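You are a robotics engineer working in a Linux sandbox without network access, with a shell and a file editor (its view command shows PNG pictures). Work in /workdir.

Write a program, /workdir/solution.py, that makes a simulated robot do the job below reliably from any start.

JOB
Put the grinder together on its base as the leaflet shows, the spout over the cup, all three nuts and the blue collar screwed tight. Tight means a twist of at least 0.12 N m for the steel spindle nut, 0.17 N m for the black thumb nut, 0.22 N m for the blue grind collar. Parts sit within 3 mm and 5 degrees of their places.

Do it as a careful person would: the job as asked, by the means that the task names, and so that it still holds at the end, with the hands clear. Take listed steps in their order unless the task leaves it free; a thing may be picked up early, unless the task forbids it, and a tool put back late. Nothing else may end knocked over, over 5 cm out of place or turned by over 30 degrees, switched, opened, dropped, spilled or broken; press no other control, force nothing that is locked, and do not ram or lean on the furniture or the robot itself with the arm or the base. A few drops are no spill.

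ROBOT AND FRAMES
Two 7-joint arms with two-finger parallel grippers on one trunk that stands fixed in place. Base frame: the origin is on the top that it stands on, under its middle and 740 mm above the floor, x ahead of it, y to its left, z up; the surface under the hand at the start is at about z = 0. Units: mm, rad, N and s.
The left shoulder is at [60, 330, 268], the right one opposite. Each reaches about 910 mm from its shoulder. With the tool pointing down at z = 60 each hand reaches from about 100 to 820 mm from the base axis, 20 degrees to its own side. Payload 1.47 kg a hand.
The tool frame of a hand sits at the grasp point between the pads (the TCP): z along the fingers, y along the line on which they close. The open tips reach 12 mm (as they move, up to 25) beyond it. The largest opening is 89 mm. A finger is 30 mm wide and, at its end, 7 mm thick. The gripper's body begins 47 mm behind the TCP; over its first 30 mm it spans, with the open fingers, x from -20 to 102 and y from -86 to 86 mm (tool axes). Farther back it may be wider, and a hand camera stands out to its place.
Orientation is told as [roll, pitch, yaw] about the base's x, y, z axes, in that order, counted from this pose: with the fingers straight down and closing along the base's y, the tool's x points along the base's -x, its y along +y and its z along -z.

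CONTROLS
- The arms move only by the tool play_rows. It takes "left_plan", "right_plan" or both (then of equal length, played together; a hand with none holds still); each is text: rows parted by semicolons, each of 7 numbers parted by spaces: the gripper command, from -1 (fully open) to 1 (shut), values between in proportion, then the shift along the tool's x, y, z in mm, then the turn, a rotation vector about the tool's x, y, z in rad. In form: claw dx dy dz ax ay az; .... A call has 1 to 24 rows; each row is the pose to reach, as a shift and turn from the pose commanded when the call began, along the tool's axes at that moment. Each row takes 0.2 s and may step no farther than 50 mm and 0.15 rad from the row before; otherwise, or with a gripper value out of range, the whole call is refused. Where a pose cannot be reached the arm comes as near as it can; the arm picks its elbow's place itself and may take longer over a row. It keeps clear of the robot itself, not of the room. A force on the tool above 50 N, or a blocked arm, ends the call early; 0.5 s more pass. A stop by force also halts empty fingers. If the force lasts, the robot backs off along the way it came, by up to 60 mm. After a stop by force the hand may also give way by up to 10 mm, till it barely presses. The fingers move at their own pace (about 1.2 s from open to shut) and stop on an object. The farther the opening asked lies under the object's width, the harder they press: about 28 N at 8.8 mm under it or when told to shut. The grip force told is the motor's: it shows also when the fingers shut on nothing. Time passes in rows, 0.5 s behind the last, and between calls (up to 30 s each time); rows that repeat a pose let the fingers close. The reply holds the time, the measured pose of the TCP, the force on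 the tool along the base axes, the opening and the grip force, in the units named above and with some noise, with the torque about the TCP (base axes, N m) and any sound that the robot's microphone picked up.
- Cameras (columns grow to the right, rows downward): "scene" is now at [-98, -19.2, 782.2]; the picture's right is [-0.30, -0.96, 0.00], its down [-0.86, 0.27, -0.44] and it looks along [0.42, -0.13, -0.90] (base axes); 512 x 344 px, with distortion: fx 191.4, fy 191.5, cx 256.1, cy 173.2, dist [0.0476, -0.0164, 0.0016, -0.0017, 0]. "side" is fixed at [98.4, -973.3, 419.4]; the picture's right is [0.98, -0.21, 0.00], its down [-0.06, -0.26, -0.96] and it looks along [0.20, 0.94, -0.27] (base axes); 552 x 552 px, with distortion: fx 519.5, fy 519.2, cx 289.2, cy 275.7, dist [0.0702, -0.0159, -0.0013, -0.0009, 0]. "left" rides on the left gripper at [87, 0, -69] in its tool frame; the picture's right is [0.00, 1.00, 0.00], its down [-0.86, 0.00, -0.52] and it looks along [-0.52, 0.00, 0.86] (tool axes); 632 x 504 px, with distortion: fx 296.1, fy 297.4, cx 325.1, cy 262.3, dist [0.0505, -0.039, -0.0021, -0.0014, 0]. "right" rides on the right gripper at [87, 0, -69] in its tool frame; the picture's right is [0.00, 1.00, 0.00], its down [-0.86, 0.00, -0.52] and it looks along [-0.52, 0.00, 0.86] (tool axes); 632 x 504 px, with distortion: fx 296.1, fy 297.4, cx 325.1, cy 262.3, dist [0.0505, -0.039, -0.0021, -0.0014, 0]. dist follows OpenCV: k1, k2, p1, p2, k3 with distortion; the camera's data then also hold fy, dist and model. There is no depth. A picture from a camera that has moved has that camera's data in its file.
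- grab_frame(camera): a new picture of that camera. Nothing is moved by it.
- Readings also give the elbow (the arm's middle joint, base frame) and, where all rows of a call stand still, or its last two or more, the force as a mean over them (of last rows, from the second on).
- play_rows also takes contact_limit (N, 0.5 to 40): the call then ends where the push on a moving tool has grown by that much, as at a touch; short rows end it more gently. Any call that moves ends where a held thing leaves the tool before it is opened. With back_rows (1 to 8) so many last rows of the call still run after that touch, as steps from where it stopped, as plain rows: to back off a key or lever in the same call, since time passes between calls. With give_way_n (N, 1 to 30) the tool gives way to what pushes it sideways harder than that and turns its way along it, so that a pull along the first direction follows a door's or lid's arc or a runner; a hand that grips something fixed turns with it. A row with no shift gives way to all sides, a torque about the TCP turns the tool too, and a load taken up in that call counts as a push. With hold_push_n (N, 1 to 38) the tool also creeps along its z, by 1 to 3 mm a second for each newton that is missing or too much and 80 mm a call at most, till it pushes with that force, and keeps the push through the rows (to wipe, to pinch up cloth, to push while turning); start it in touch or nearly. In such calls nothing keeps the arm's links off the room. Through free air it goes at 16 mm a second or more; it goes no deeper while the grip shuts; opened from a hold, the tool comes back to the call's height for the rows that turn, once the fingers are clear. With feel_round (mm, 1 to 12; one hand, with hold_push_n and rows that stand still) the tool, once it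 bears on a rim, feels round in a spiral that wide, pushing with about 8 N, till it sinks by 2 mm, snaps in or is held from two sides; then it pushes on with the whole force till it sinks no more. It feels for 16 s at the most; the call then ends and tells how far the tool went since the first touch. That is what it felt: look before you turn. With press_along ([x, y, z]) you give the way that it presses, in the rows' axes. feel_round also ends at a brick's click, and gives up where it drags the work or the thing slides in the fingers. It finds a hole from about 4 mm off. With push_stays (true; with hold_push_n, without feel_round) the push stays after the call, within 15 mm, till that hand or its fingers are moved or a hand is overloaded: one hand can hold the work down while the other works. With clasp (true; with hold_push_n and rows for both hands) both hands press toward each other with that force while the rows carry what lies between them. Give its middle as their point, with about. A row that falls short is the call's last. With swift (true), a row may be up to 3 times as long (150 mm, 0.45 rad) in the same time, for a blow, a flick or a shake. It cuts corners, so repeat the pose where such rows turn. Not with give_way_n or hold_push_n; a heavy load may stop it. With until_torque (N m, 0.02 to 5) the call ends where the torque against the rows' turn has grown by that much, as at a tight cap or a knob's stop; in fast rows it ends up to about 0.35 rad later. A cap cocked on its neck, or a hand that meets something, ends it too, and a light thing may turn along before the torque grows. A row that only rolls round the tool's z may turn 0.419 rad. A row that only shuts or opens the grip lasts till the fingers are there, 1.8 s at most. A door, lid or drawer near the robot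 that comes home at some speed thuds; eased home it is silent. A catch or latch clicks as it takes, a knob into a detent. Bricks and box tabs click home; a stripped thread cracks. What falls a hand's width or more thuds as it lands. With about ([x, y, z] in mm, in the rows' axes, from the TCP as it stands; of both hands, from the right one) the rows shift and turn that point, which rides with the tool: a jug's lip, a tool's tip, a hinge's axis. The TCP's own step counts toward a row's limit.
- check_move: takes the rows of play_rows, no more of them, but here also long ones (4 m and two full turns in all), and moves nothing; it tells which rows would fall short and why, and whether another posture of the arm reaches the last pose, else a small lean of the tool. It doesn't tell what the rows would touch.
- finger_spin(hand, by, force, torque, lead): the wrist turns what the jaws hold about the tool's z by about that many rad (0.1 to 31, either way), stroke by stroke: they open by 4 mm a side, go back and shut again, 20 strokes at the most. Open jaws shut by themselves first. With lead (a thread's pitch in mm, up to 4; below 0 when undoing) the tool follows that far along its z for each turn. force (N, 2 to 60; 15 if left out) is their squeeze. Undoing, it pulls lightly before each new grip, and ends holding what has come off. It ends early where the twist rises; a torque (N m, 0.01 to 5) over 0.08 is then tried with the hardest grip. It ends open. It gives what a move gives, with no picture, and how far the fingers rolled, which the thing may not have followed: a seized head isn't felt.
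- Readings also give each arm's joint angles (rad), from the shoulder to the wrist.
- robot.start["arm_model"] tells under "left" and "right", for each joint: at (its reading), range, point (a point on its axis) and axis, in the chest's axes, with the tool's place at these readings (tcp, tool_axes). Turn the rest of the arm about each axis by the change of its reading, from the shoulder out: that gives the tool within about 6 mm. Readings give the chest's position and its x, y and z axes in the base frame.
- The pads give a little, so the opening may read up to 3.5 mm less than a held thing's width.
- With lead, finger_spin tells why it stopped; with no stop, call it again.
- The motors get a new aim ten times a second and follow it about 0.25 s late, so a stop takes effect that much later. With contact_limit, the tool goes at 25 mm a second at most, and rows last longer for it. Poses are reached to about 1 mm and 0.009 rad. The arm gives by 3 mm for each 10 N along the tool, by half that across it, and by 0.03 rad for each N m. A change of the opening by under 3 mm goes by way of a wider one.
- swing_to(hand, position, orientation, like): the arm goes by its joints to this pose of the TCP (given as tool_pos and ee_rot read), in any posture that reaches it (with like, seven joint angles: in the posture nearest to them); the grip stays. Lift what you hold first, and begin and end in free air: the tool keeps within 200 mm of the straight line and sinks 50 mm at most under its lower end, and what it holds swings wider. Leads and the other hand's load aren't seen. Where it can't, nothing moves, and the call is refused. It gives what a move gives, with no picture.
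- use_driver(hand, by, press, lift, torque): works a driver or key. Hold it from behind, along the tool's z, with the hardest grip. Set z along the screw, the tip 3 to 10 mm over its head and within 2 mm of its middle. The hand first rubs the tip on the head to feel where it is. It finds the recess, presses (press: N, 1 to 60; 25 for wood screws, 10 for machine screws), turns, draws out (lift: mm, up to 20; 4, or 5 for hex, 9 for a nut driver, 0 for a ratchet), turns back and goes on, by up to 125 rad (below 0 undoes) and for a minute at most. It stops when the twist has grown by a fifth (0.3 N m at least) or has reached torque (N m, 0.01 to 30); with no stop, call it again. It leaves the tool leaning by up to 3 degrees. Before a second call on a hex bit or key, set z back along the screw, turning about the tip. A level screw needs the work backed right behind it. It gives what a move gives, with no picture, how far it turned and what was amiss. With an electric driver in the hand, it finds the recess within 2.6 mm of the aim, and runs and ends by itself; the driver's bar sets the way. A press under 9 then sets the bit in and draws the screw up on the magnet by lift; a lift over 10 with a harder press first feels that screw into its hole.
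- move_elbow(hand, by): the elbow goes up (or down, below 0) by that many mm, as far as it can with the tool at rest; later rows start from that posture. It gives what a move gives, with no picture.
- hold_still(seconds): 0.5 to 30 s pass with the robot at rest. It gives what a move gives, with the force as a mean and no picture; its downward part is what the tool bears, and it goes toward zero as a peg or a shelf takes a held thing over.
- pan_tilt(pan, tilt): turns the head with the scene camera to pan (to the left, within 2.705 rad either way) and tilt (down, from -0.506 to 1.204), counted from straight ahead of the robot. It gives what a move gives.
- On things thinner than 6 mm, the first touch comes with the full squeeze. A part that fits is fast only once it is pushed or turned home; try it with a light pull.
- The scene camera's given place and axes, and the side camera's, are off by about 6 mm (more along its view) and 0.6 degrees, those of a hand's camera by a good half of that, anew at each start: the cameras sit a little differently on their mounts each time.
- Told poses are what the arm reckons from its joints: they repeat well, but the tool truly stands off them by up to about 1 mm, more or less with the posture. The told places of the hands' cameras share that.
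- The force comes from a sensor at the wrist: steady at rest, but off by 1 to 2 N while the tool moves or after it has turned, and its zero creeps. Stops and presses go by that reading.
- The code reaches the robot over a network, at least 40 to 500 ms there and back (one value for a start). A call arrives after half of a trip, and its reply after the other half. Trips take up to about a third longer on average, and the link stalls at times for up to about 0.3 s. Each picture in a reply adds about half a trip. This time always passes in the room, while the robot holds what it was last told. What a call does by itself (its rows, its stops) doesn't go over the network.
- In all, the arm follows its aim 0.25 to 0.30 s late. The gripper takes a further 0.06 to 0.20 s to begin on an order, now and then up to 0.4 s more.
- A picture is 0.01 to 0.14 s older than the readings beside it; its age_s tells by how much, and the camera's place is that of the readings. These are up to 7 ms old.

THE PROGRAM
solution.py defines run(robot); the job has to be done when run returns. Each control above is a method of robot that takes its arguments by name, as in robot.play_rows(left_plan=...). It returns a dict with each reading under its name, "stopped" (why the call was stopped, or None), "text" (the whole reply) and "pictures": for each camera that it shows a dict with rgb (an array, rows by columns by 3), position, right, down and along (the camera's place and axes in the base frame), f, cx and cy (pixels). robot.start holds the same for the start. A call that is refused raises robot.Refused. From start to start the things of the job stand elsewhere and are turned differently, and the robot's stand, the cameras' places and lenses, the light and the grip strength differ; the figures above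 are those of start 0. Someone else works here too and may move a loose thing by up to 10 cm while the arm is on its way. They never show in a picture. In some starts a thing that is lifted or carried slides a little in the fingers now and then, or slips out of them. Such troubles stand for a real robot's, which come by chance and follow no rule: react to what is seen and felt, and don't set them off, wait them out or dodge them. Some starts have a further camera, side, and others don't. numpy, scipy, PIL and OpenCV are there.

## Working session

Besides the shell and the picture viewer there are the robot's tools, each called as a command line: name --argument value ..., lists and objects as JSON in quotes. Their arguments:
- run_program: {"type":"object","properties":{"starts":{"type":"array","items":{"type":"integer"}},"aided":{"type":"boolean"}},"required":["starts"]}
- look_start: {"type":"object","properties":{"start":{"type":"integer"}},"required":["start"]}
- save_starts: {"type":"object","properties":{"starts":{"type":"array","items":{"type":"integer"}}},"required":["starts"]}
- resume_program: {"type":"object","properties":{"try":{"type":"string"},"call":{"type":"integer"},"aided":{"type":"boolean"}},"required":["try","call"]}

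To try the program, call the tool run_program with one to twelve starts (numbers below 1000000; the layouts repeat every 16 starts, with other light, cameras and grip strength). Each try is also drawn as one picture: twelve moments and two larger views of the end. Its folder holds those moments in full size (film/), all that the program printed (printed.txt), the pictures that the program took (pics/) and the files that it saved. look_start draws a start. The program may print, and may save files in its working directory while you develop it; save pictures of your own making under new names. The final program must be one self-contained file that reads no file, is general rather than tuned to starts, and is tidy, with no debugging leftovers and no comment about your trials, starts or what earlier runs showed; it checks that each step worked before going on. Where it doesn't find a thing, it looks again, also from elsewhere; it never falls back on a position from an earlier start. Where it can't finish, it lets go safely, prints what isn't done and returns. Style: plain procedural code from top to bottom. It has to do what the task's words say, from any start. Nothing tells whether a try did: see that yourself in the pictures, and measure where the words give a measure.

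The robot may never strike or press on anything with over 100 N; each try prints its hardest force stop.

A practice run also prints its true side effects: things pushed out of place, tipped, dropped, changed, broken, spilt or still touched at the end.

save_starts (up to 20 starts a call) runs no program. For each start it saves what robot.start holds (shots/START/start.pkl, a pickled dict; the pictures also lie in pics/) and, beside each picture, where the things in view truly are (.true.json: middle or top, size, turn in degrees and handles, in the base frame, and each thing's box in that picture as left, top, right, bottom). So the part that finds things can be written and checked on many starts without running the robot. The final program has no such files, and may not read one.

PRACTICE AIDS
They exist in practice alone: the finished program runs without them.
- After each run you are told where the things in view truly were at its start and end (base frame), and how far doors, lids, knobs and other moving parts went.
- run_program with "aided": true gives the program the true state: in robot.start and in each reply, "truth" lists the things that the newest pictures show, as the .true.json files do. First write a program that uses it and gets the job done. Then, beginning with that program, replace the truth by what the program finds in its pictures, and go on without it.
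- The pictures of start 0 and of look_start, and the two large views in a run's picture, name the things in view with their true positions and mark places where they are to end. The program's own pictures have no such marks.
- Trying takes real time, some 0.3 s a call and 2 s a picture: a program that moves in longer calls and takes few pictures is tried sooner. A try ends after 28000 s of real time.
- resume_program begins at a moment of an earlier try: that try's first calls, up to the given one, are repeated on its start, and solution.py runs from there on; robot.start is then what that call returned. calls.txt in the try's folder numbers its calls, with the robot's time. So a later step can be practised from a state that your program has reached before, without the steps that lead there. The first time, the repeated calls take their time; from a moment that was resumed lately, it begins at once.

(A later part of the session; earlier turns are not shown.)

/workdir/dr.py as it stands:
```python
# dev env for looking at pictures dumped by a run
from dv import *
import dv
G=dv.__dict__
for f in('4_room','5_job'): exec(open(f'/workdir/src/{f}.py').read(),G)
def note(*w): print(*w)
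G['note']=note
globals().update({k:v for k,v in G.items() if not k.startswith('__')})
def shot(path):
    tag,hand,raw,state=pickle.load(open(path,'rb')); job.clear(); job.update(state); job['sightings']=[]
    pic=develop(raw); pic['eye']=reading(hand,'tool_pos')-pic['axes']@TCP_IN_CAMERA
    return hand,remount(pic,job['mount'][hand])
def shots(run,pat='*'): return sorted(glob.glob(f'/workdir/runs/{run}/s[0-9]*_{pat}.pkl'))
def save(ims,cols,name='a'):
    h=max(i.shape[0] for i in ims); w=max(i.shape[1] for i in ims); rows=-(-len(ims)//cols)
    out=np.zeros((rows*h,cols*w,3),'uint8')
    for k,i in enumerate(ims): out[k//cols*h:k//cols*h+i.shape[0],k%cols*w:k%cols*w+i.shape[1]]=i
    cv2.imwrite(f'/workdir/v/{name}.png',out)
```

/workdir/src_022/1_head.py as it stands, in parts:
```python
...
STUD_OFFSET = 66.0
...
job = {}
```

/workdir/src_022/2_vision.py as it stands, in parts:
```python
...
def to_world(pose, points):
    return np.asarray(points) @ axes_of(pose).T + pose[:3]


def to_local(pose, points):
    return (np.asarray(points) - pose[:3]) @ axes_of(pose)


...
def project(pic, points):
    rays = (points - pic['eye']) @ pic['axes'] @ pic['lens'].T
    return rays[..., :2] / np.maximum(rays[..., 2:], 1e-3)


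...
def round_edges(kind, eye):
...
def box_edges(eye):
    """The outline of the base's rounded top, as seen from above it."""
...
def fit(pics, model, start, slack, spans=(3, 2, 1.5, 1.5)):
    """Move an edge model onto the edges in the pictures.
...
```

```bash
cd /workdir && for s in 32 33 34 36 37 38 39 41 43 44 45 62; do echo "== $s"; sed -n '/STEP housing/,/STEP thumb/p' runs/022_start$s/notes.txt | grep -v "stop play_rows stopped in row.*force on the tool changed\|close\|straighten\|STEP\|slid\|low " | cut -c1-130; grep "calibrated" runs/022_start$s/notes.txt | cut -c1-160; done | head -150
```

```text
== 32
[443]   grip housing left r 422 roll 2.4 tilt 0.0 room 64
[449]   shut 58.9 [ 0.19  0.   54.5 ] shift [-1.34  0.1   0.  ] -0.1 0.47
[454]   base [ 0.07  0.89 -0.41] 0.76
[458]   above [-0.83  1.  ] -0.1974847050413285
[462]   insert 0 [0.53 0.19 0.1 ] [ 0.5  0.1 -2.2]
[465]   base [ 1.15 -0.31  0.07] 0.82
[465]   placed [-0.62  0.1 ] 0.65
[25] calibrated right [ 349.68 -100.06    0.      0.      0.     -0.02    2.96   -0.66   -3.01   -0.2     2.07    3.56] 0.7058037684588296
[69] calibrated left [350.15 -99.35   0.     0.     0.    -0.22  -0.74  -1.67   2.08  -3.9    5.73   0.41] 0.7477110848124006
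== 33
[25] calibrated right [350.72 -99.93   0.     0.     0.    -0.18  -2.2    1.38  -5.81  -2.25   5.66   1.98] 0.74334698508039
[69] calibrated left [349.9  -99.95   0.     0.     0.    -0.08   1.93   4.     0.71  -7.85  -2.31   1.98] 0.7898395439481123
== 34
[492]   grip housing left r 701 roll 1.0 tilt 0.0 room 175
[499]   shut 58.9 [-0.11 -0.   55.8 ] shift [-0.08 -0.3   0.  ] 1.3 0.42
[501]   travel miss left [387.89 176.69 215.18  -0.78   0.  ] [354.41  -2.99 -12.28   1.56   0.  ] [ 0.25  1.1  -0.1   0.43  0.09 
[508]   base [-1.32  2.21 -0.27] 0.65
[511]   above [-0.04 -0.06] -0.27972265064148627
[514]   insert 0 [ 0.16 -0.81 20.35] [ 0.9 -0.1 -2.1]
[515]   insert 1 [ 0.29 -0.62 20.65] [ 0.  -0.1 -2.5]
[525]   stop play_rows stopped in row 2 (left hand): it sank and bears again, or is held from two sides; the commanded pose is now
[525]   insert 2 [ 0.    0.   12.37] [ 0.5  0.1 -2.6]
[526]   insert 3 [ 0.85 -0.05 12.99] [ 0.1  0.  -2. ]
[528]   base [ 1.45 -1.69 -0.02] 0.64
[528]   SLID
[536]   set down [352.22   0.45  55.48  -0.85   0.  ] [ 0.08 -0.25  0.52 -0.    0.  ] 58.3
[542]   grip housing left r 440 roll 0.2 tilt 0.0 room 23
[552]   shut 58.9 [-0.58 -0.   54.7 ] shift [-1.43 -0.4  -0.  ] 0.1 0.48
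[556]   base [-1.24  1.5   0.  ] 0.67
[561]   above [0.36 0.78] -0.19101219817649556
[564]   insert 0 [-0.68 -0.44 20.9 ] [ 0.6 -0.6 -2.3]
[565]   insert 1 [-0.32  0.1  21.15] [-0.3 -0.3 -2.2]
[576]   stop play_rows stopped in row 2 (left hand): it sank and bears again, or is held from two sides; the commanded pose is now
[576]   insert 2 [ 0.    0.   -1.18] [-0.4 -0.2 -1.6]
[579]   base [ 1.72 -2.3   0.08] 0.81
[579]   placed [0.16 0.41] 0.6
[27] calibrated right [388.05 176.59   0.     0.     0.   -44.92   0.54   0.79   1.39  -6.85   2.91  -2.07] 0.7147919958151184
[66] calibrated left [388.92 176.47   0.     0.     0.   -45.1    0.97   3.07   0.54   0.11   0.65   5.08] 0.761534878081469
== 36
[492]   grip housing left r 368 roll 1.8 tilt 0.0 room 49
[500]   shut 58.8 [ 0.15 -0.   54.6 ] shift [-0.77 -0.8   0.  ] -0.2 0.57
[503]   base [ 1.73  1.36 -0.18] 0.68
[505]   above [0.14 0.01] -0.35660329844071564
[509]   insert 0 [ 0.24 -0.19 21.1 ] [ 0.1  0.2 -2.3]
[511]   insert 1 [ 0.36 -0.52 21.1 ] [ 0.4 -0.1 -2.1]
[516]   stop play_rows stopped in row 2 (left hand): it sank and bears again, or is held from two sides; the commanded pose is now
[516]   insert 2 [ 0.   0.  -0.4] [ 0.2  0.1 -1.3]
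[520]   base [-1.82 -1.69  0.07] 0.85
[520]   placed [0.93 0.33] 0.61
[28] calibrated right [ 388.94 -176.73    0.      0.      0.     44.82    0.52    0.91   -0.24   -9.06   -6.4     0.21] 0.746116635277583
[75] calibrated left [ 388.72 -176.93    0.      0.      0.     44.72    2.43   -0.65   -4.5    -9.34    1.2    -1.88] 0.7667151324283528
== 37
[492]   grip housing left r 449 roll -2.0 tilt 0.0 room 132
[499]   shut 58.8 [-0.  -0.  55.1] shift [-1.27 -0.33  0.  ] -0.1 0.54
[504]   base [ 0.32  1.26 -0.18] 0.69
[507]   above [0.23 0.16] 0.14627655912528564
[510]   insert 0 [ 0.8  -0.66 21.3 ] [ 0.2 -0.3 -2.2]
[511]   insert 1 [ 0.73 -0.37 20.7 ] [-0.1 -0.1 -2.1]
[530]   insert 2 [ 0.   0.  -4.3] [-8.4  5.3  9.5]
[533]   base [-0.81 -0.16  0.28] 0.89
[533]   placed [0.75 1.  ] 0.61
[25] calibrated right [ 349.99 -100.3     0.      0.      0.     -0.08   -1.67   -3.73    4.36   -6.5    -1.44   -4.24] 0.7407731942441854
[70] calibrated left [349.37 -99.4    0.     0.     0.     0.    -1.27   0.26  -2.77  -2.77   6.19   1.15] 0.756007923097551
== 38
[534]   grip housing left r 399 roll -2.2 tilt 0.0 room 73
[542]   shut 58.7 [-0.15  0.   55.5 ] shift [-1.02  0.01 -0.  ] 0.1 0.46
[548]   base [ 2.2  -0.24  0.  ] 0.72
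[554]   above [-0.47 -0.01] -0.26645155690727035
[557]   insert 0 [ 0.16 -0.5  20.8 ] [ 0.1 -0.2 -1.4]
[559]   insert 1 [ 0.66 -0.9  20.05] [ 0.   0.2 -2.4]
[562]   stop play_rows stopped in row 2 (left hand): it sank and bears again, or is held from two sides; the commanded pose is now
[562]   insert 2 [ 0.    0.   -2.25] [-0.5  0.7 -1.4]
[566]   base [-2.17  0.4   0.11] 0.82
[566]   placed [ 0.72 -0.38] 0.61
[27] calibrated right [ 349.91 -100.21    0.      0.      0.      0.17   -3.92   -2.51    0.05   -1.17    1.58    0.85] 0.7604188788308917
[75] calibrated left [ 349.92 -100.25    0.      0.      0.      0.34   -2.99    0.53   -3.72   -2.1     6.07   -8.11] 0.7730586842852576
== 39
[506]   grip housing left r 431 roll -2.8 tilt 0.0 room 48
[513]   shut 58.9 [ 0.48 -0.   55.  ] shift [-0.95  0.63 -0.  ] 0.0 0.4
[521]   base [0.76 0.67 0.13] 0.66
[523]   above [-0.11  0.04] 0.38500743811646365
[526]   insert 0 [ 0.7  -0.68 20.95] [-1.   0.6 -1.9]
[528]   insert 1 [ 0.16 -0.6  21.  ] [ 0.4  0.4 -2.4]
[532]   stop play_rows stopped in row 2 (left hand): it sank and bears again, or is held from two sides; the commanded pose is now
[532]   insert 2 [ 0.   0.  -0.4] [ 0.3  0.  -1.9]
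[535]   base [-1.39 -0.25  0.09] 0.84
[535]   placed [ 0.16 -0.34] 0.55
[26] calibrated right [ 350.26 -100.54    0.      0.      0.     -0.27    0.24   -0.96   -3.77   -2.2    -0.28    7.07] 0.7149935599432967
[74] calibrated left [349.61 -99.96   0.     0.     0.    -0.03  -0.19   2.7   -0.8    2.04  -2.18  -2.64] 0.6972610270086154
== 41
[522]   grip housing left r 388 roll -0.2 tilt 0.0 room 69
[528]   shut 58.8 [-0.1  0.  55.1] shift [-0.69  0.84 -0.  ] -0.5 0.45
[531]   base [-1.89 -0.04 -0.02] 0.64
[533]   above [-0.01  0.13] 0.24069340701914355
[536]   insert 0 [ 0.57 -0.31 21.3 ] [ 0.2 -0.1 -2.1]
[537]   insert 1 [ 0.79 -0.28 21.05] [ 0.1 -0.1 -2.2]
[549]   stop play_rows stopped in row 2 (left hand): it sank and bears again, or is held from two sides; the commanded pose is now
[549]   insert 2 [ 0.    0.   14.63] [-1.2  0.2 -1. ]
[551]   insert 3 [ 0.83 -0.13 17.05] [ 0.9  0.2 -1.6]
[552]   base [ 2.48  0.11 -0.16] 0.64
[552]   SLID
[560]   set down [179.98  88.72  53.53   0.09   0.  ] [ 0.22  0.18  1.87 -0.   -0.  ] 58.0
[565]   grip housing left r 268 roll 1.4 tilt 0.0 room 23
[571]   shut 58.8 [-0.48 -0.   55.3 ] shift [-0.47  0.28 -0.  ] -0.1 0.47
[574]   base [0.67 0.25 0.05] 0.63
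[578]   above [ 0.27 -0.27] -0.17704017196759292
[582]   insert 0 [-0.03  0.23 20.4 ] [ 0.   0.1 -2.2]
[583]   insert 1 [-0.48 -0.73 -0.3 ] [-1.2  0.2  0. ]
[586]   base [-0.92 -0.38  0.01] 0.86
[586]   placed [ 0.42 -0.39] 0.66
[26] calibrated right [350.08 149.54   0.     0.     0.    -0.01   1.26   2.45   1.92   5.69   1.61  -0.89] 0.7608631475326667
[68] calibrated left [350.08 148.44   0.     0.     0.     0.11   1.48   2.16   1.63  -0.09   3.77  -3.78] 0.7184143512255274
== 43
[547]   grip housing right r 495 roll -0.8 tilt 0.0 room 34
[554]   shut 58.8 [ 0.09 -0.   55.  ] shift [-1.45 -0.12 -0.01] 0.1 0.45
[558]   base [-1.97  0.02 -0.21] 0.68
[561]   above [-0.26 -0.07] 0.03416999591897372
[565]   insert 0 [ 0.92 -0.51  0.1 ] [ 0.5  0.5 -2.1]
[569]   base [ 2.01 -0.03  0.09] 0.85
[569]   placed [-0.52 -0.  ] 0.68
[28] calibrated right [ 349.39 -199.46    0.      0.      0.     -0.24   -1.8    -0.85    2.52    1.13    0.96   -0.2 ] 0.7340031538972243
[77] calibrated left [ 349.07 -200.18    0.      0.      0.      0.12    2.25   -1.22    8.19    0.64    5.38   -0.15] 0.7419200312538337
== 44
[477]   grip housing left r 324 roll -3.0 tilt 0.0 room 62
[484]   shut 58.8 [-0.02 -0.   54.9 ] shift [-0.56  0.03  0.  ] 0.1 0.46
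[492]   base [0.03 0.75 0.19] 0.65
[497]   above [ 0.48 -0.09] -0.23178483516069426
[500]   insert 0 [ 1.3  -0.55 21.05] [-0.1 -0.2 -2.3]
[501]   insert 1 [ 1.05 -0.58 21.15] [ 0.   0.  -2.2]
[505]   stop play_rows stopped in row 2 (left hand): it sank and bears again, or is held from two sides; the commanded pose is now
[505]   insert 2 [ 0.    0.   -0.15] [-0.7 -0.2 -2. ]
[508]   base [-0.28 -0.41  0.11] 0.88
[508]   placed [0.93 0.63] 0.65
[26] calibrated right [300.3  -50.05   0.     0.     0.    -0.18   3.28   1.68   6.51  -3.25  -0.44   4.28] 0.7574069726429258
[71] calibrated left [300.38 -49.66   0.     0.     0.     0.06   0.6    2.6   -0.76  -2.44   2.88   4.93] 0.7652424585096514
== 45
[484]   grip housing left r 558 roll 1.0 tilt 0.0 room 159
[492]   shut 58.8 [-0.03 -0.   55.6 ] shift [-0.9  -0.99 -0.  ] 0.0 0.58
[496]   base [ 0.81  0.35 -0.15] 0.66
[501]   above [0.24 0.02] 0.05304249002973895
[505]   insert 0 [ 0.14 -0.08 -0.1 ] [ 0.1  0.2 -2.2]
[508]   base [-0.89 -0.12  0.17] 0.86
[508]   placed [ 0.71 -0.01] 0.67
[27] calibrated right [ 349.76 -100.28    0.      0.      0.     -0.24   -0.99    0.14    7.29    1.31   -6.51    8.63] 0.7251576398609513
[75] calibrated left [ 349.88 -100.2     0.      0.      0.     -0.1    -3.94   -0.73    0.92   -3.03    4.87    7.73] 0.7657463784277427
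== 62
[765]   grip housing right r 500 roll 2.4 tilt 0.0 room 43
[772]   shut 58.9 [ 0.23  0.   55.8 ] shift [-0.42 -0.44  0.  ] 0.1 0.5
[780]   base [ 2.01 -0.1  -0.18] 0.67
```

```bash
cd /workdir && grep -h -A22 "feel_round" runs/022_start36/replies.txt | grep -v "joint\|elbow\|chest\|head\|right_" | cut -c1-330 | head -24; python3 - <<'E'
from dr import *
ims=[]
for s in (36,38,43):
  for pat in ('over_housing','above_housing','caught_housing'):
    for p in shots(f'022_start{s}',pat)[:1]:
        hand,pic=shot(p); im=pic['image'][...,::-1].copy(); 
        C,seen=box_edges(to_local(job['base'],pic['eye'])); u=project(pic,to_world(job['base'],C))[seen]
        for v in np.int32(u+.5): cv2.circle(im,tuple(map(int,v)),0,(255,0,255))
        im=im[40:440,70:570]; cv2.putText(im,str(s)+os.path.basename(p)[:-4],(2,14),0,.5,(0,255,255)); ims.append(im)
save(ims,3)
E
```

```text
>>> play_rows {'left_plan': '1.0000 0.0000 0.0000 0.0000 0.0000 0.0000 0.0000; 1.0000 0.0000 0.0000 0.0000 0.0000 0.0000 0.0000', 'hold_push_n': 8, 'feel_round': 4}
clock: 516.5
left_tool_pos: [389.5, -176.9, 132.2]
left_ee_rot: [0.0, -0.004, -2.255]
left_force: [0.2, 0.1, -1.3]
left_mean force: [-0.45, 0.65, 3.03]
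left_torque: [-0.02, 0.03, 0.03]
left_finger_gap: 58.8
left_gripper_force: 28.0
the left tool went since the first touch: [-0.9, -0.5, -20.9]
--
>>> play_rows {'left_plan': '1.0000 0.0000 0.0000 0.0000 0.0000 0.0000 0.0000; 1.0000 0.0000 0.0000 0.0000 0.0000 0.0000 0.0000', 'hold_push_n': 8, 'feel_round': 4}
clock: 770.8
left_tool_pos: [436.1, -223.3, 124.7]
left_ee_rot: [-0.01, 0.002, -2.363]
left_force: [0.3, -0.3, 0.8]
left_mean force: [-0.73, 2.02, 4.69]
left_torque: [0.06, -0.02, 0.0]
left_finger_gap: 23.2
left_gripper_force: 28.5
the left tool went since the first touch: [0.3, 0.7, -5.9]
```

View /workdir/v/a.png

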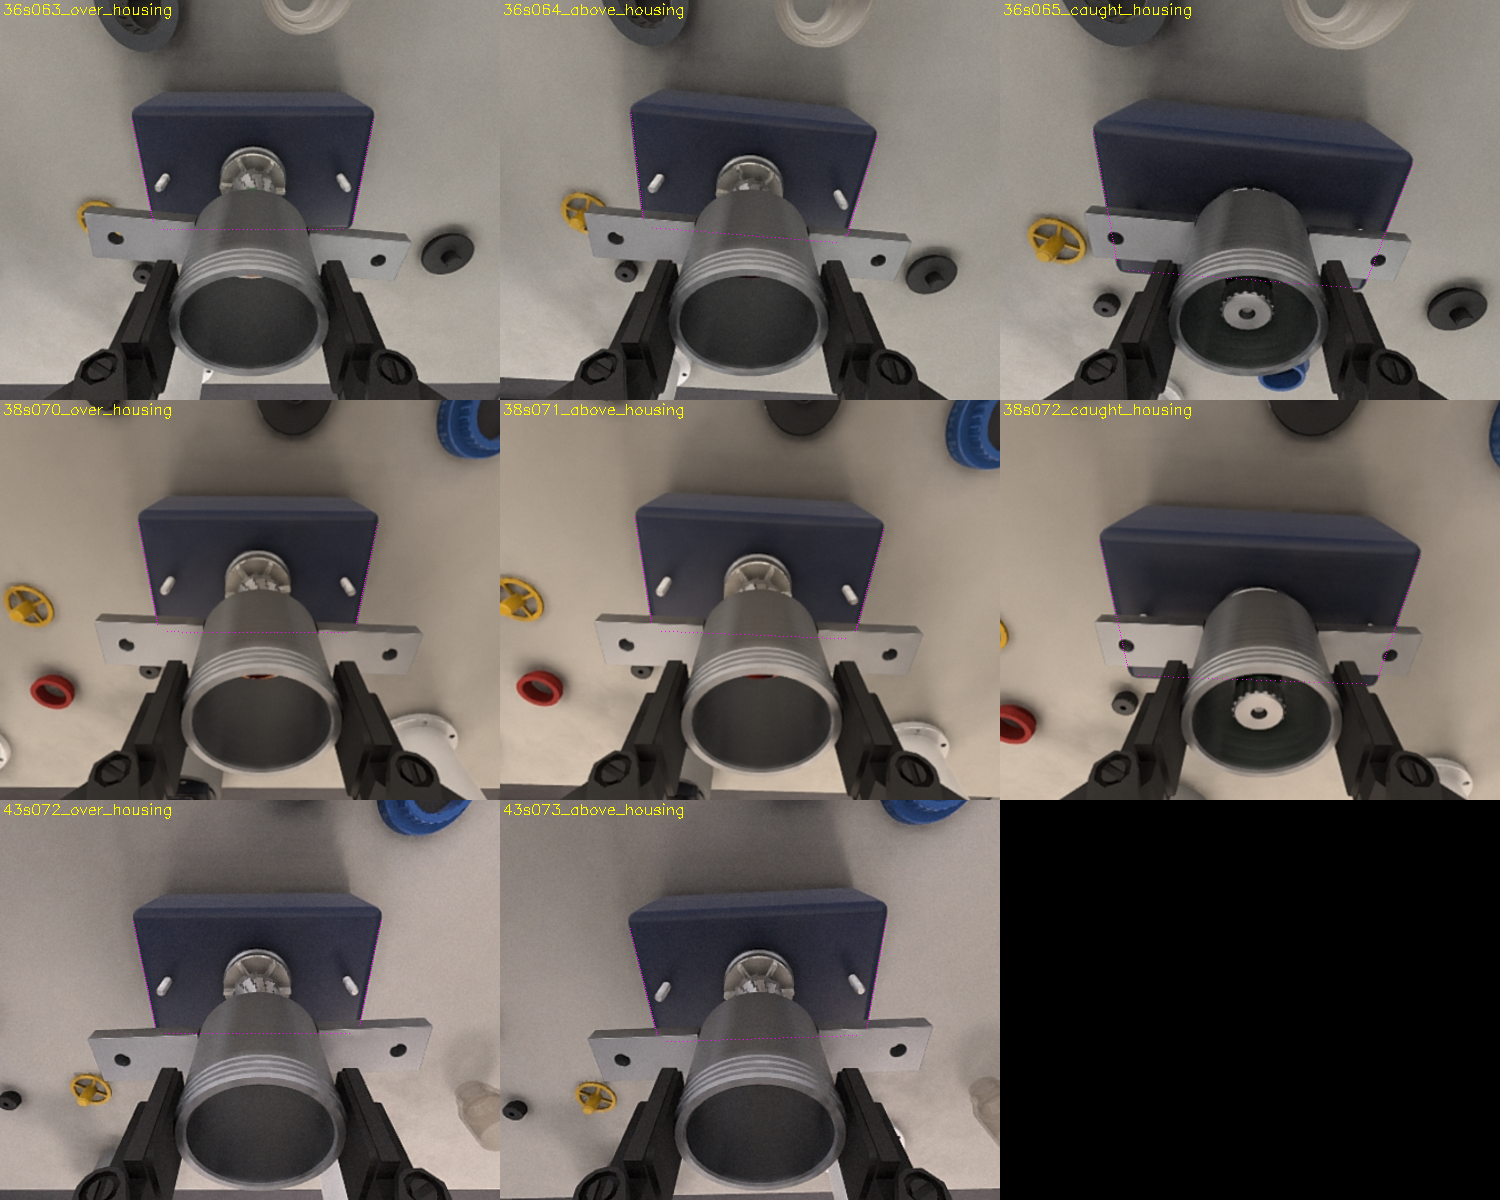

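```bash
cd /workdir && cat > t_base.py <<'E'
from dr import *
import collections
def studs(eye):
    P=[]
    for side in (-1,1):
        place=np.array([0,side*STUD_OFFSET,0]); c,s=round_edges('stud',eye-place); P.append((c+place,s))
    return tuple(np.concatenate(p) for p in zip(*P))
def both(eye,front=True):
    c,s=box_edges(eye); s=s.copy()
    if not front: s[0]=False
    c2,s2=studs(eye); return np.r_[c,c2],np.r_[s,s2]
R=collections.defaultdict(list)
for run in sorted(glob.glob('runs/022_*')):
    run=os.path.basename(run); last={}
    P=shots(run,'*')
    for i,p in enumerate(P):
        tag=os.path.basename(p)[5:-4]
        if not tag.startswith('over'): continue
        nxt=[q for q in P[i:] if 'placed' in q][:1]
        if not nxt: continue
        hand,pic=shot(nxt[0]); ref,q=fit([pic],box_edges,job['base'],[3,3,0,0,0,.03],(4,3,2,1.5,1.5))
        hand,pic=shot(p); out=[]
        for m in (box_edges,both,lambda e:both(e,False)):
            f,q=fit([pic],m,job['base'],[3,3,0,0,0,.03],(4,3,2,1.5,1.5)); out+=[*to_local(ref,f[:3])[:2],(f[5]-ref[5])*57.3,q]
        R[tag].append(out)
for k,v in R.items():
    v=np.array(v); print(k.ljust(17),len(v),np.median(v,0),'sd',v.std(0)[[0,1,4,5,8,9]])
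E
python3 t_base.py
```

```text
over_cup          12 [0.43 0.06 0.03 0.82 1.06 0.02 0.06 0.81 1.03 0.03 0.05 0.81] sd [0.49 0.3  0.46 0.32 0.47 0.31]
over_bush         12 [ 0.05  0.05 -0.01  0.91  0.13  0.09 -0.07  0.88  0.17  0.08 -0.09  0.9 ] sd [0.25 0.1  0.18 0.09 0.18 0.09]
over_sweeper      11 [ 0.03  0.08 -0.07  0.92  0.11  0.09 -0.09  0.89  0.1   0.09 -0.13  0.91] sd [0.28 0.3  0.24 0.32 0.23 0.32]
over_cone         11 [-0.01  0.09 -0.06  0.91  0.09  0.11 -0.07  0.87  0.17  0.11 -0.08  0.89] sd [0.2  0.27 0.14 0.25 0.15 0.25]
over_worm         11 [ 0.04  0.15 -0.05  0.92  0.18  0.17 -0.1   0.89  0.15  0.16 -0.14  0.9 ] sd [0.26 0.27 0.23 0.28 0.23 0.28]
over_spindle_nut  11 [ 0.08  0.13 -0.05  0.91  0.12  0.14 -0.1   0.88  0.14  0.14 -0.13  0.89] sd [0.33 0.21 0.29 0.2  0.28 0.21]
over_housing      15 [ 0.28  0.16 -0.08  0.66  0.27  0.19 -0.09  0.73  0.26  0.16 -0.08  0.88] sd [1.79 0.22 0.19 0.22 0.19 0.22]
over_thumb_nut    22 [ 0.04 -0.01 -0.    0.78  0.02  0.02 -0.04  0.66 -0.07  0.01 -0.12  0.65] sd [0.28 0.28 0.27 0.27 0.3  0.28]
over_ring         10 [ 0.2   0.08 -0.06  0.68  0.15  0.12 -0.05  0.55 -1.46  0.11 -0.11  0.54] sd [0.3  0.37 0.29 0.43 0.64 0.37]
over_collar       10 [ 0.04  0.18 -0.06  0.64 -0.09  0.14 -0.06  0.51 -0.83  0.14 -0.06  0.51] sd [0.26 0.2  0.26 0.18 0.78 0.22]
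over_seal         10 [ 0.02 -0.03  0.01  0.65  0.    0.05 -0.    0.52 -1.76 -0.05 -0.12  0.52] sd [0.14 0.35 0.13 0.36 0.62 0.33]
over_hopper       16 [ 0.04  0.14 -0.03  0.76  0.07  0.14 -0.04  0.6  -0.14  0.16 -0.09  0.6 ] sd [0.26 0.26 0.25 0.26 0.66 0.26]
over_guard        10 [-0.02  0.07 -0.01  0.79  0.05  0.06  0.01  0.57  0.87  0.08 -0.01  0.59] sd [0.33 0.22 0.32 0.23 0.25 0.23]
over_lid          10 [ 0.13  0.12 -0.04  0.79  0.24  0.13 -0.03  0.6   0.74  0.14 -0.08  0.61] sd [0.22 0.29 0.22 0.29 0.24 0.28]
```

```bash
cd /workdir && grep -h "twist" runs/022_*/notes.txt | cut -c1-150 | awk 'NR%1==0' | tail -44; grep -h -B2 "twist" runs/022_start36/notes.txt | tail -3 | cut -c1-250
```

```text
[721]   stop finger_spin the twist at the wrist rose to the torque asked for
[727]   twist [0.28] zero 0.0 0.0
[928]   stop finger_spin the twist at the wrist rose to the torque asked for
[933]   twist [0.22] zero -0.02 -0.01
[1080]   stop finger_spin the twist at the wrist rose to the torque asked for
[1087]   twist [0.25, 0.47] zero 0.01 0.01
[506]   stop finger_spin the twist at the wrist rose to the torque asked for
[511]   twist [0.26] zero 0.01 0.0
[755]   stop finger_spin the twist at the wrist rose to the torque asked for
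[761]   twist [0.15, 0.21] zero 0.0 -0.01
[942]   stop finger_spin the twist at the wrist rose to the torque asked for
[954]   twist [0.11, 0.06, 0.14, 0.04, 0.15, 0.18, 0.25] zero -0.01 0.0
[1065]   stop finger_spin the twist at the wrist rose to the torque asked for
[1076]   twist [0.23, 0.22, 0.23, 0.21, 0.17, 0.46] zero -0.01 -0.01
[530]   stop finger_spin the twist at the wrist rose to the torque asked for
[536]   twist [0.17] zero 0.0 0.0
[754]   stop finger_spin the twist at the wrist rose to the torque asked for
[761]   twist [0.26] zero -0.01 -0.01
[952]   stop finger_spin the twist at the wrist rose to the torque asked for
[958]   twist [0.27] zero -0.01 0.0
[1102]   stop finger_spin the twist at the wrist rose to the torque asked for
[1110]   twist [0.26, 0.45] zero 0.0 0.01
[454]   stop finger_spin the twist at the wrist rose to the torque asked for
[461]   twist [0.2] zero 0.01 0.01
[686]   stop finger_spin the twist at the wrist rose to the torque asked for
[691]   twist [0.25] zero 0.0 0.0
[864]   stop finger_spin the twist at the wrist rose to the torque asked for
[872]   twist [0.12, 0.11, 0.21] zero 0.07 0.07
[462]   stop finger_spin the twist at the wrist rose to the torque asked for
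[467]   twist [0.17] zero 0.01 0.0
[682]   stop finger_spin the twist at the wrist rose to the torque asked for
[690]   twist [0.19, 0.22] zero 0.0 0.0
[890]   stop finger_spin the twist at the wrist rose to the torque asked for
[896]   twist [0.21] zero 0.0 -0.01
[1064]   stop finger_spin the twist at the wrist rose to the torque asked for
[1074]   twist [0.17, 0.2, 0.21, 0.5] zero -0.01 0.0
[748]   stop finger_spin the twist at the wrist rose to the torque asked for
[754]   twist [0.23] zero 0.0 0.0
[973]   stop finger_spin the twist at the wrist rose to the torque asked for
[980]   twist [0.22] zero 0.0 0.0
[1164]   stop finger_spin the twist at the wrist rose to the torque asked for
[1171]   twist [0.32] zero 0.0 0.0
[1318]   stop finger_spin the twist at the wrist rose to the torque asked for
[1326]   twist [0.21, 0.42] zero 0.03 0.03
[1062]   stop finger_spin the twist at the wrist rose to the torque asked for
[1062]   spin 18.658 8 foot [-0.48 -0.14 -6.4 ] left 0.19416612334181949 0.005000000000000001 [-0.27 -0.36  0.68  2.49  0.27  0.96  1.82]
[1069]   twist [0.03, 0.62] zero 0.01 0.01
```

```bash
cd /workdir && for s in 32 34 36 37 38 39 41 43 45 62; do echo "== $s $(sed -n '/STEP hopper/,/STEP guard/p' runs/022_start$s/notes.txt | grep 'slid\|insert' | cut -c8-50 | tr -s ' ' | tr '\n' ';')"; done; sed -n '/STEP hopper/,/STEP guard/p' runs/022_start45/notes.txt | grep -v "stop play" | cut -c1-150; sed -n '/STEP seal/,/STEP hopper/p' runs/022_start34/notes.txt | grep -v "stop play" | cut -c1-150; grep -h "placed" runs/022_*/notes.txt | awk '{print $NF}' | sort | head -14 | tr '\n' ' '; grep -h "  slid" runs/022_*/notes.txt | awk '{print $3}' | sort -n | uniq -c | tr '\n' ' '
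```

```text
== 32  slid -0.25 0.22 next 0.09 57.5; slid -0.25 0.21 next 0.05 57.5; slid 0.0 0.31 next 0.06 57.5; slid 0.0 0.3 next 0.06 57.5; insert 0 [ 0.25 -0.34 0.01] [0.3 0.3 1.4;
== 34  slid -0.5 0.2 next 0.06 56.9; slid 0.0 0.22 next 0.06 56.9; slid 0.0 0.24 next 0.04 56.9; insert 0 [ 0.33 -0.05 0. ] [-0.1 0.3 ;
== 36  slid 0.0 0.44 next 0.08 57.5; slid 0.0 0.49 next 0.11 57.5; insert 0 [-0.56 0.01 0.1 ] [-0.1 -0.1 ;
== 37  slid 0.0 0.39 next 0.06 56.8; slid 0.0 0.36 next 0.05 56.8; insert 0 [ 0.38 -0.46 -0.1 ] [-0.5 -0.6 ;
== 38  slid -0.25 0.27 next 0.08 58.1; slid 0.0 0.26 next 0.06 58.1; insert 0 [ 0.78 0.02 -0.1 ] [ 0.5 -0.4 ;
== 39  slid -0.25 0.23 next 0.1 57.5; slid 0.0 0.23 next 0.07 57.5; insert 0 [ 0.09 -0.1 -0.1 ] [ 0. -0.2 ;
== 41  slid -0.25 0.17 next 0.07 58.0; slid 0.0 0.39 next 0.07 57.6; slid 0.0 0.35 next 0.09 57.6; insert 0 [ 0.08 0.39 -0.2 ] [-0.1 -0.1 ;
== 43  slid 0.0 0.26 next 0.05 57.6; slid 0.0 0.25 next 0.08 57.6; insert 0 [ 0.33 -0.73 -0.2 ] [ 0.1 -0.1 ;
== 45  slid 0.0 0.26 next 0.07 57.1; slid -0.25 0.27 next 0.07 57.1; insert 0 [-0.37 0.19 12.05] [-0.3 -0.1 -; slid -0.75 0.22 next 0.07 57.1; insert 1 [-0.07 0.39 11.85] [-0.4 -0.3 ; slid -2.0 0.18 next 0.08 57.1; insert 2 [ 0. 0. 10.96] [ 0.4 -0.1 ; slid 18.75 0.06 next 0.04 56.9; insert 3 [-2.29 0.06 10.65] [-0.2 0. -; slid 4.5 0.07 next 0.04 57.1; slid 7.5 0.04 next 0.04 57.1; slid -0.25 0.41 next 0.07 58.0; slid -0.25 0.39 next 0.07 58.0; insert 0 [-0.28 0.31 0.05] [ 0.3 -0.3 ;
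== 62  slid -0.25 0.25 next 0.06 57.2; slid -0.25 0.26 next 0.05 57.2; insert 0 [0.28 0.4 0.65] [-0.1 -0.4 0.2;
[1106] STEP hopper
[1114]   straighten [-0.06 -1.06 -0.46  2.45 -0.4   1.69  0.56] [-0.93 -0.85  0.02  2.47  0.01  1.53 -0.02]
[1115]   close [(0.46, 'hopper', [0.0, -0.2], 0, 0)]
[1115]   grip hopper right r 137 roll 0.4 tilt -0.3 room 45
[1122]   low [23.83  0.6  67.46] dz -0.2 shift [-0.16 -0.57  0.05] 0.41
[1124]   shut 57.1 [23.58  0.   67.76] shift [-0.11 -0.02  0.03] 0.0 0.42
[1133]   set down [ 267.02 -488.53   71.73   -0.65   -0.3 ] [-0.72  0.03  0.07  0.    0.  ] 57.1
[1136]   close [(0.42, 'hopper', [2.5, 1.0], 0, 0)]
[1136]   grip hopper right r 264 roll 0.4 tilt 0.0 room 145
[1141]   low [ 0.08  0.28 68.9 ] dz -0.3 shift [-2.1   1.48 -0.  ] 0.45
[1143]   shut 57.1 [-0.04  0.   69.1 ] shift [-2.24 -0.07  0.  ] 0.0 0.41
[1148]   base [-0.34 -0.29 -0.08] 0.76
[1148]   slid 0.0 0.26 next 0.07 57.1
[1148]   host [0.91 0.29] 0.66
[1150]   slid -0.25 0.27 next 0.07 57.1
[1154]   above [-0.47  0.39] -0.02427085522932408
[1155]   insert 0 [-0.37  0.19 12.05] [-0.3 -0.1 -0.4]
[1155]   slid -0.75 0.22 next 0.07 57.1
[1157]   insert 1 [-0.07  0.39 11.85] [-0.4 -0.3  0.4]
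[1157]   slid -2.0 0.18 next 0.08 57.1
[1175]   insert 2 [ 0.    0.   10.96] [ 0.4 -0.1  9.3]
[1175]   slid 18.75 0.06 next 0.04 56.9
[1176]   insert 3 [-2.29  0.06 10.65] [-0.2  0.  -0.5]
[1176]   slid 4.5 0.07 next 0.04 57.1
[1178]   base [ 0.03  0.44 -0.08] 0.72
[1178]   slid 7.5 0.04 next 0.04 57.1
[1178]   SLID
[1187]   set down [ 479.4  -100.66   68.9    -0.7     0.  ] [-1.    0.16 -0.3  -0.01 -0.  ] 57.1
[1192]   straighten [-0.23  0.37  0.74  2.19 -0.38  0.71  1.48] [ 0.48  0.12  0.02  2.13 -0.    0.9   1.21]
[1195]   close [(0.41, 'hopper', [-7.9, 4.9], 0, 0)]
[1197]   close [(0.48, 'hopper', [-0.1, 0.3], 0, 0)]
[1197]   grip hopper right r 473 roll -0.2 tilt 0.0 room 36
[1202]   low [ 0.21 -0.29 69.3 ] dz 0.1 shift [ 0.37  0.12 -0.  ] 0.49
[1205]   shut 58.0 [ 0.08 -0.   69.5 ] shift [ 0.44 -0.32 -0.  ] 0.0 0.5
[1208]   base [ 0.05 -0.02  0.08] 0.76
[1208]   slid -0.25 0.41 next 0.07 58.0
[1208]   host [ 1.39 -0.94] 0.64
[1210]   slid -0.25 0.39 next 0.07 58.0
[1213]   above [-0.08 -0.05] 0.3872389330723098
[1214]   insert 0 [-0.28  0.31  0.05] [ 0.3 -0.3  0.5]
[1218]   base [ 0.2  -0.26  0.1 ] 0.79
[1218]   placed [ 0.74 -0.06] 0.35
[1218] STEP guard
[1088] STEP seal
[1091]   close [(0.89, 'seal', [-0.0, -0.2], 0, 0)]
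[1091]   grip seal left r 229 roll -0.4 tilt 0.0 room 32
[1095]   low [ 1.19 -0.2  31.79] dz -0.5 shift [-0.02 -0.17 -0.  ] 0.68
[1097]   shut 48.8 [ 0.5  0.  32. ] shift [ 0.35 -0.1  -0.  ] 0.0 0.63
[1100]   base [-0.11 -0.33  0.02] 0.65
[1100]   slid 0.0 0.64 next 0.14 48.8
[1100]   host [0.57 0.75] 0.46
[1102]   slid 0.0 0.68 next 0.16 48.8
[1106]   above [0.93 0.37] -0.15072000458777593
[1107]   insert 0 [-0.22  0.52  4.9 ] [ 0.2  0.  -0.1]
[1107]   slid 0.0 0.69 next 0.15 48.8
[1108]   insert 1 [0.2  0.23 2.2 ] [-0.4  0.3  0. ]
[1108]   slid 0.0 0.71 next 0.14 48.8
[1126]   insert 2 [0.   0.   0.01] [ 1.9 -2.6  1.9]
[1129]   base [ 0.03  0.33 -0.02] 0.76
[1129]   placed [-0.16  0.99] 0.77
[1129] STEP hopper
0.3 0.31 0.35 0.36 0.38 0.38 0.41 0.43 0.44 0.47 0.47 0.48 0.48 0.48       4 -2.0       1 -1.0       5 -0.75       5 -0.5      75 -0.25     263 0.0      19 0.25       5 0.5       3 0.75       1 1.25       1 1.75       1 2.25       1 2.5       2 3.0       1 4.5       1 7.5       1 18.75 
```

```bash
cd /workdir; wc -l src/*.py; cat src/1_head.py
```

```text
  117 src/1_head.py
  287 src/2_vision.py
  158 src/3_find.py
  349 src/4_room.py
  679 src/5_job.py
   17 src/9_dev.py
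 1607 total
"""Put the grinder together on its base, in the leaflet's order.

The head camera finds the base and the hand cameras find the parts. Each part
is measured from above, gripped, measured again in the fingers, lowered onto
its seat under a force guard and then checked by its height and by a picture.
Lengths are in mm, angles in rad, forces in N, twists in N m.
"""
import cv2
import numpy as np
from scipy.ndimage import maximum_filter, uniform_filter1d
from scipy.spatial.transform import Rotation

cv2.setNumThreads(1)

# Half of each part's cross-section as (radius, height) corners.
OUTLINE = {
    'cup': [(0, 0), (26, 0), (26, 58), (23.4, 58), (23.4, 3), (0, 3)],
    'bush': [(4.6, 0), (10, 0), (10, 8), (4.6, 8)],
    'sweeper': [(4.6, 0), (23, 0), (23, 3), (10, 3), (10, 10), (4.6, 10)],
    'cone': [(4.6, 0), (15.5, 0), (9.5, 18), (4.6, 18)],
    'worm': [(4.6, 0), (10, 0), (10, 12), (4.6, 12)],
    'spindle nut': [(3.2, 0), (10.2, 0), (10.2, 13), (3.2, 13)],
    'housing': [(24.8, 0), (29, 0), (29, 56), (25.2, 56)],
    'thumb nut': [(3.2, 0), (11.8, 0), (11.8, 15), (3.2, 15)],
    'ring': [(17, 0), (24, 0), (24, 30), (28.5, 30), (28.5, 38), (17.5, 38), (13.7, 18)],
    'collar': [(30, 0), (33.6, 0), (33.6, 18), (27, 18), (27, 32), (21.5, 32), (21.5, 14), (30, 14)],
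    'seal': [(17.8, 0), (21, 0), (21, 8), (24.5, 8), (24.5, 16), (17.8, 16)],
    'hopper': [(14.5, 0), (17, 0), (17, 12), (22, 12), (29, 30), (29, 68), (26.8, 68), (26.8, 34), (22, 34), (14.5, 14)],
    'guard': [(0, 0), (7, 0), (7, 24), (0, 24), (0, 0), (20.5, 0), (25, 0), (25, 4), (20.5, 4), (20.5, 0)],
    'lid': [(0, 0), (26, 0), (26, 7), (29, 7), (29, 11), (9, 11), (9, 25), (0, 25)],
    'spindle': [(0, 84.7), (3.9, 84.7), (3.9, 129.7), (3.1, 129.7), (3.1, 141.7), (0, 141.7)],
    'stud': [(0, 78.7), (3.1, 78.7), (3.1, 97), (0, 97)],
}
# The rings (radius, height) that show best from above; the colour is read just inside the first.
RINGS = {
    'cup': [(26, 58), (23.4, 58)],
    'bush': [(10, 8), (4.6, 8)],
    'sweeper': [(10, 10), (4.6, 10), (23, 3)],
    'cone': [(9.5, 18), (4.6, 18), (15, 1)],
    'worm': [(10, 12), (4.6, 12)],
    'spindle nut': [(10.2, 13), (3.2, 13)],
    'housing': [(29, 56), (25.2, 56)],
    'thumb nut': [(11.8, 15), (3.2, 15)],
    'ring': [(28.5, 38), (17.5, 38), (13.7, 18)],
    'collar': [(27, 32), (21.5, 32), (33.6, 18)],
    'seal': [(24.5, 16), (17.8, 16)],
    'hopper': [(28, 68), (28, 32), (22, 34), (22, 12), (16, 13)],
    'guard': [(25, 4), (20.5, 4), (7, 24)],
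    'lid': [(29, 11)],
}
# Colour against the table as logarithms: brightness, redness, blueness, and the spread of the brightness.
TINT = {
    'cup': (-0.5, 0.44, -0.37, 0.3),
    'bush': (-0.3, 0.22, -1.0, 0.45),
    'sweeper': (0.18, 0.01, 0.0, 0.15),
    'cone': (0.05, -0.02, 0.05, 0.35),
    'worm': (-0.3, -0.57, -0.36, 0.3),
    'spindle nut': (0.0, -0.02, 0.04, 0.3),
    'housing': (0.08, -0.03, 0.05, 0.25),
    'thumb nut': (-0.96, -0.01, 0.04, 0.25),
    'ring': (-0.65, -0.04, 0.07, 0.2),
    'collar': (-0.5, -0.39, 0.46, 0.3),
    'seal': (-1.0, 0.94, -0.03, 0.3),
    'hopper': (-0.07, 0.02, -0.02, 0.15),
    'guard': (-0.12, 0.21, -1.0, 0.3),
    'lid': (-1.12, 0.0, 0.03, 0.25),
}
EITHER_WAY_UP = ('bush', 'worm', 'spindle nut', 'thumb nut')
BOX_HALF = np.array([49.5, 84.6])
BOX_TOP = 78.7
BOX_ROUND = 7.7
STUD_OFFSET = 66.0
CUP_OFFSET = 83.0

# Where the fingers take each part: its width there, and the fingertips' height over its foot.
GRIP = {
    'cup': (52, 38), 'bush': (20, 2), 'sweeper': (46, 2), 'cone': (31, 1.5), 'worm': (21, 2.5),
    'spindle nut': (21, 4), 'housing': (59, 34), 'thumb nut': (24, 8), 'ring': (57, 31),
    'collar': (54, 21), 'seal': (49, 9.5), 'hopper': (58, 48), 'guard': (14, 17), 'lid': (18, 13),
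}
# The leaflet's steps: the part, its seat on the base (toward the back, to the left), the height of its foot
# where it enters and where it rests, and the part that it enters where that is not the base.
STEPS = [
    ('cup', (-CUP_OFFSET, 0), 14, 9, None),
    ('bush', (0, 0), 143, 84, None),
    ('sweeper', (0, 0), 143, 92, None),
    ('cone', (0, 0), 143, 102, None),
    ('worm', (0, 0), 143, 120, None),
    ('spindle nut', (0, 0), 143, 138.6, None),
    ('housing', (0, 0), 146, 78, None),
    ('thumb nut', (0, STUD_OFFSET), 98, 92.3, None),
    ('thumb nut', (0, -STUD_OFFSET), 98, 92.3, None),
    ('ring', (0, 0), 146, 104, 'housing'),
    ('collar', (0, 0), 146, 134.5, 'ring'),
    ('seal', (0, 0), 160, 152, 'collar'),
    ('hopper', (0, 0), 168, 156, 'seal'),
    ('guard', (0, 0), 224, 190, 'hopper'),
    ('lid', (0, 0), 224, 217, 'hopper'),
]
# Pitch, the height of the foot once screwed home, and the twist asked for.
THREAD = {'spindle nut': (1, 132.3, 0.12), 'thumb nut': (1, 85.3, 0.17), 'collar': (2, 128, 0.22)}

SHOULDER = {'left': np.array([60.0, 330.0]), 'right': np.array([60.0, -330.0])}
INWARD = {'left': -1, 'right': 1}
OPEN = 88.8
HIGH = 330.0
NEAREST = 160.0
CAMERA_OUT = 87.0
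TCP_IN_CAMERA = np.array([0, 38.8, 104.0])
LOOK_BACK = 57.0
TILTS = (-0.6, -0.45, -0.3, -0.15, 0, 0.3, 0.5, 0.7, 0.9, 1.1, 1.3)
SLIDES = np.arange(-8, 88) / 4
# Survey views: the bearing from the shoulder (inward counts up), the reach and the tool's tilt.
SURVEY = [(1.25, 280, 0), (0.45, 470, 0.3), (0.2, 280, 0), (-0.8, 280, 0)]
MORE_VIEWS = [(1.65, 250, 0), (0.85, 430, 0.3), (0.7, 250, 0), (-0.25, 470, 0.3), (-0.3, 250, 0), (-1.4, 250, 0)]

job = {}
```

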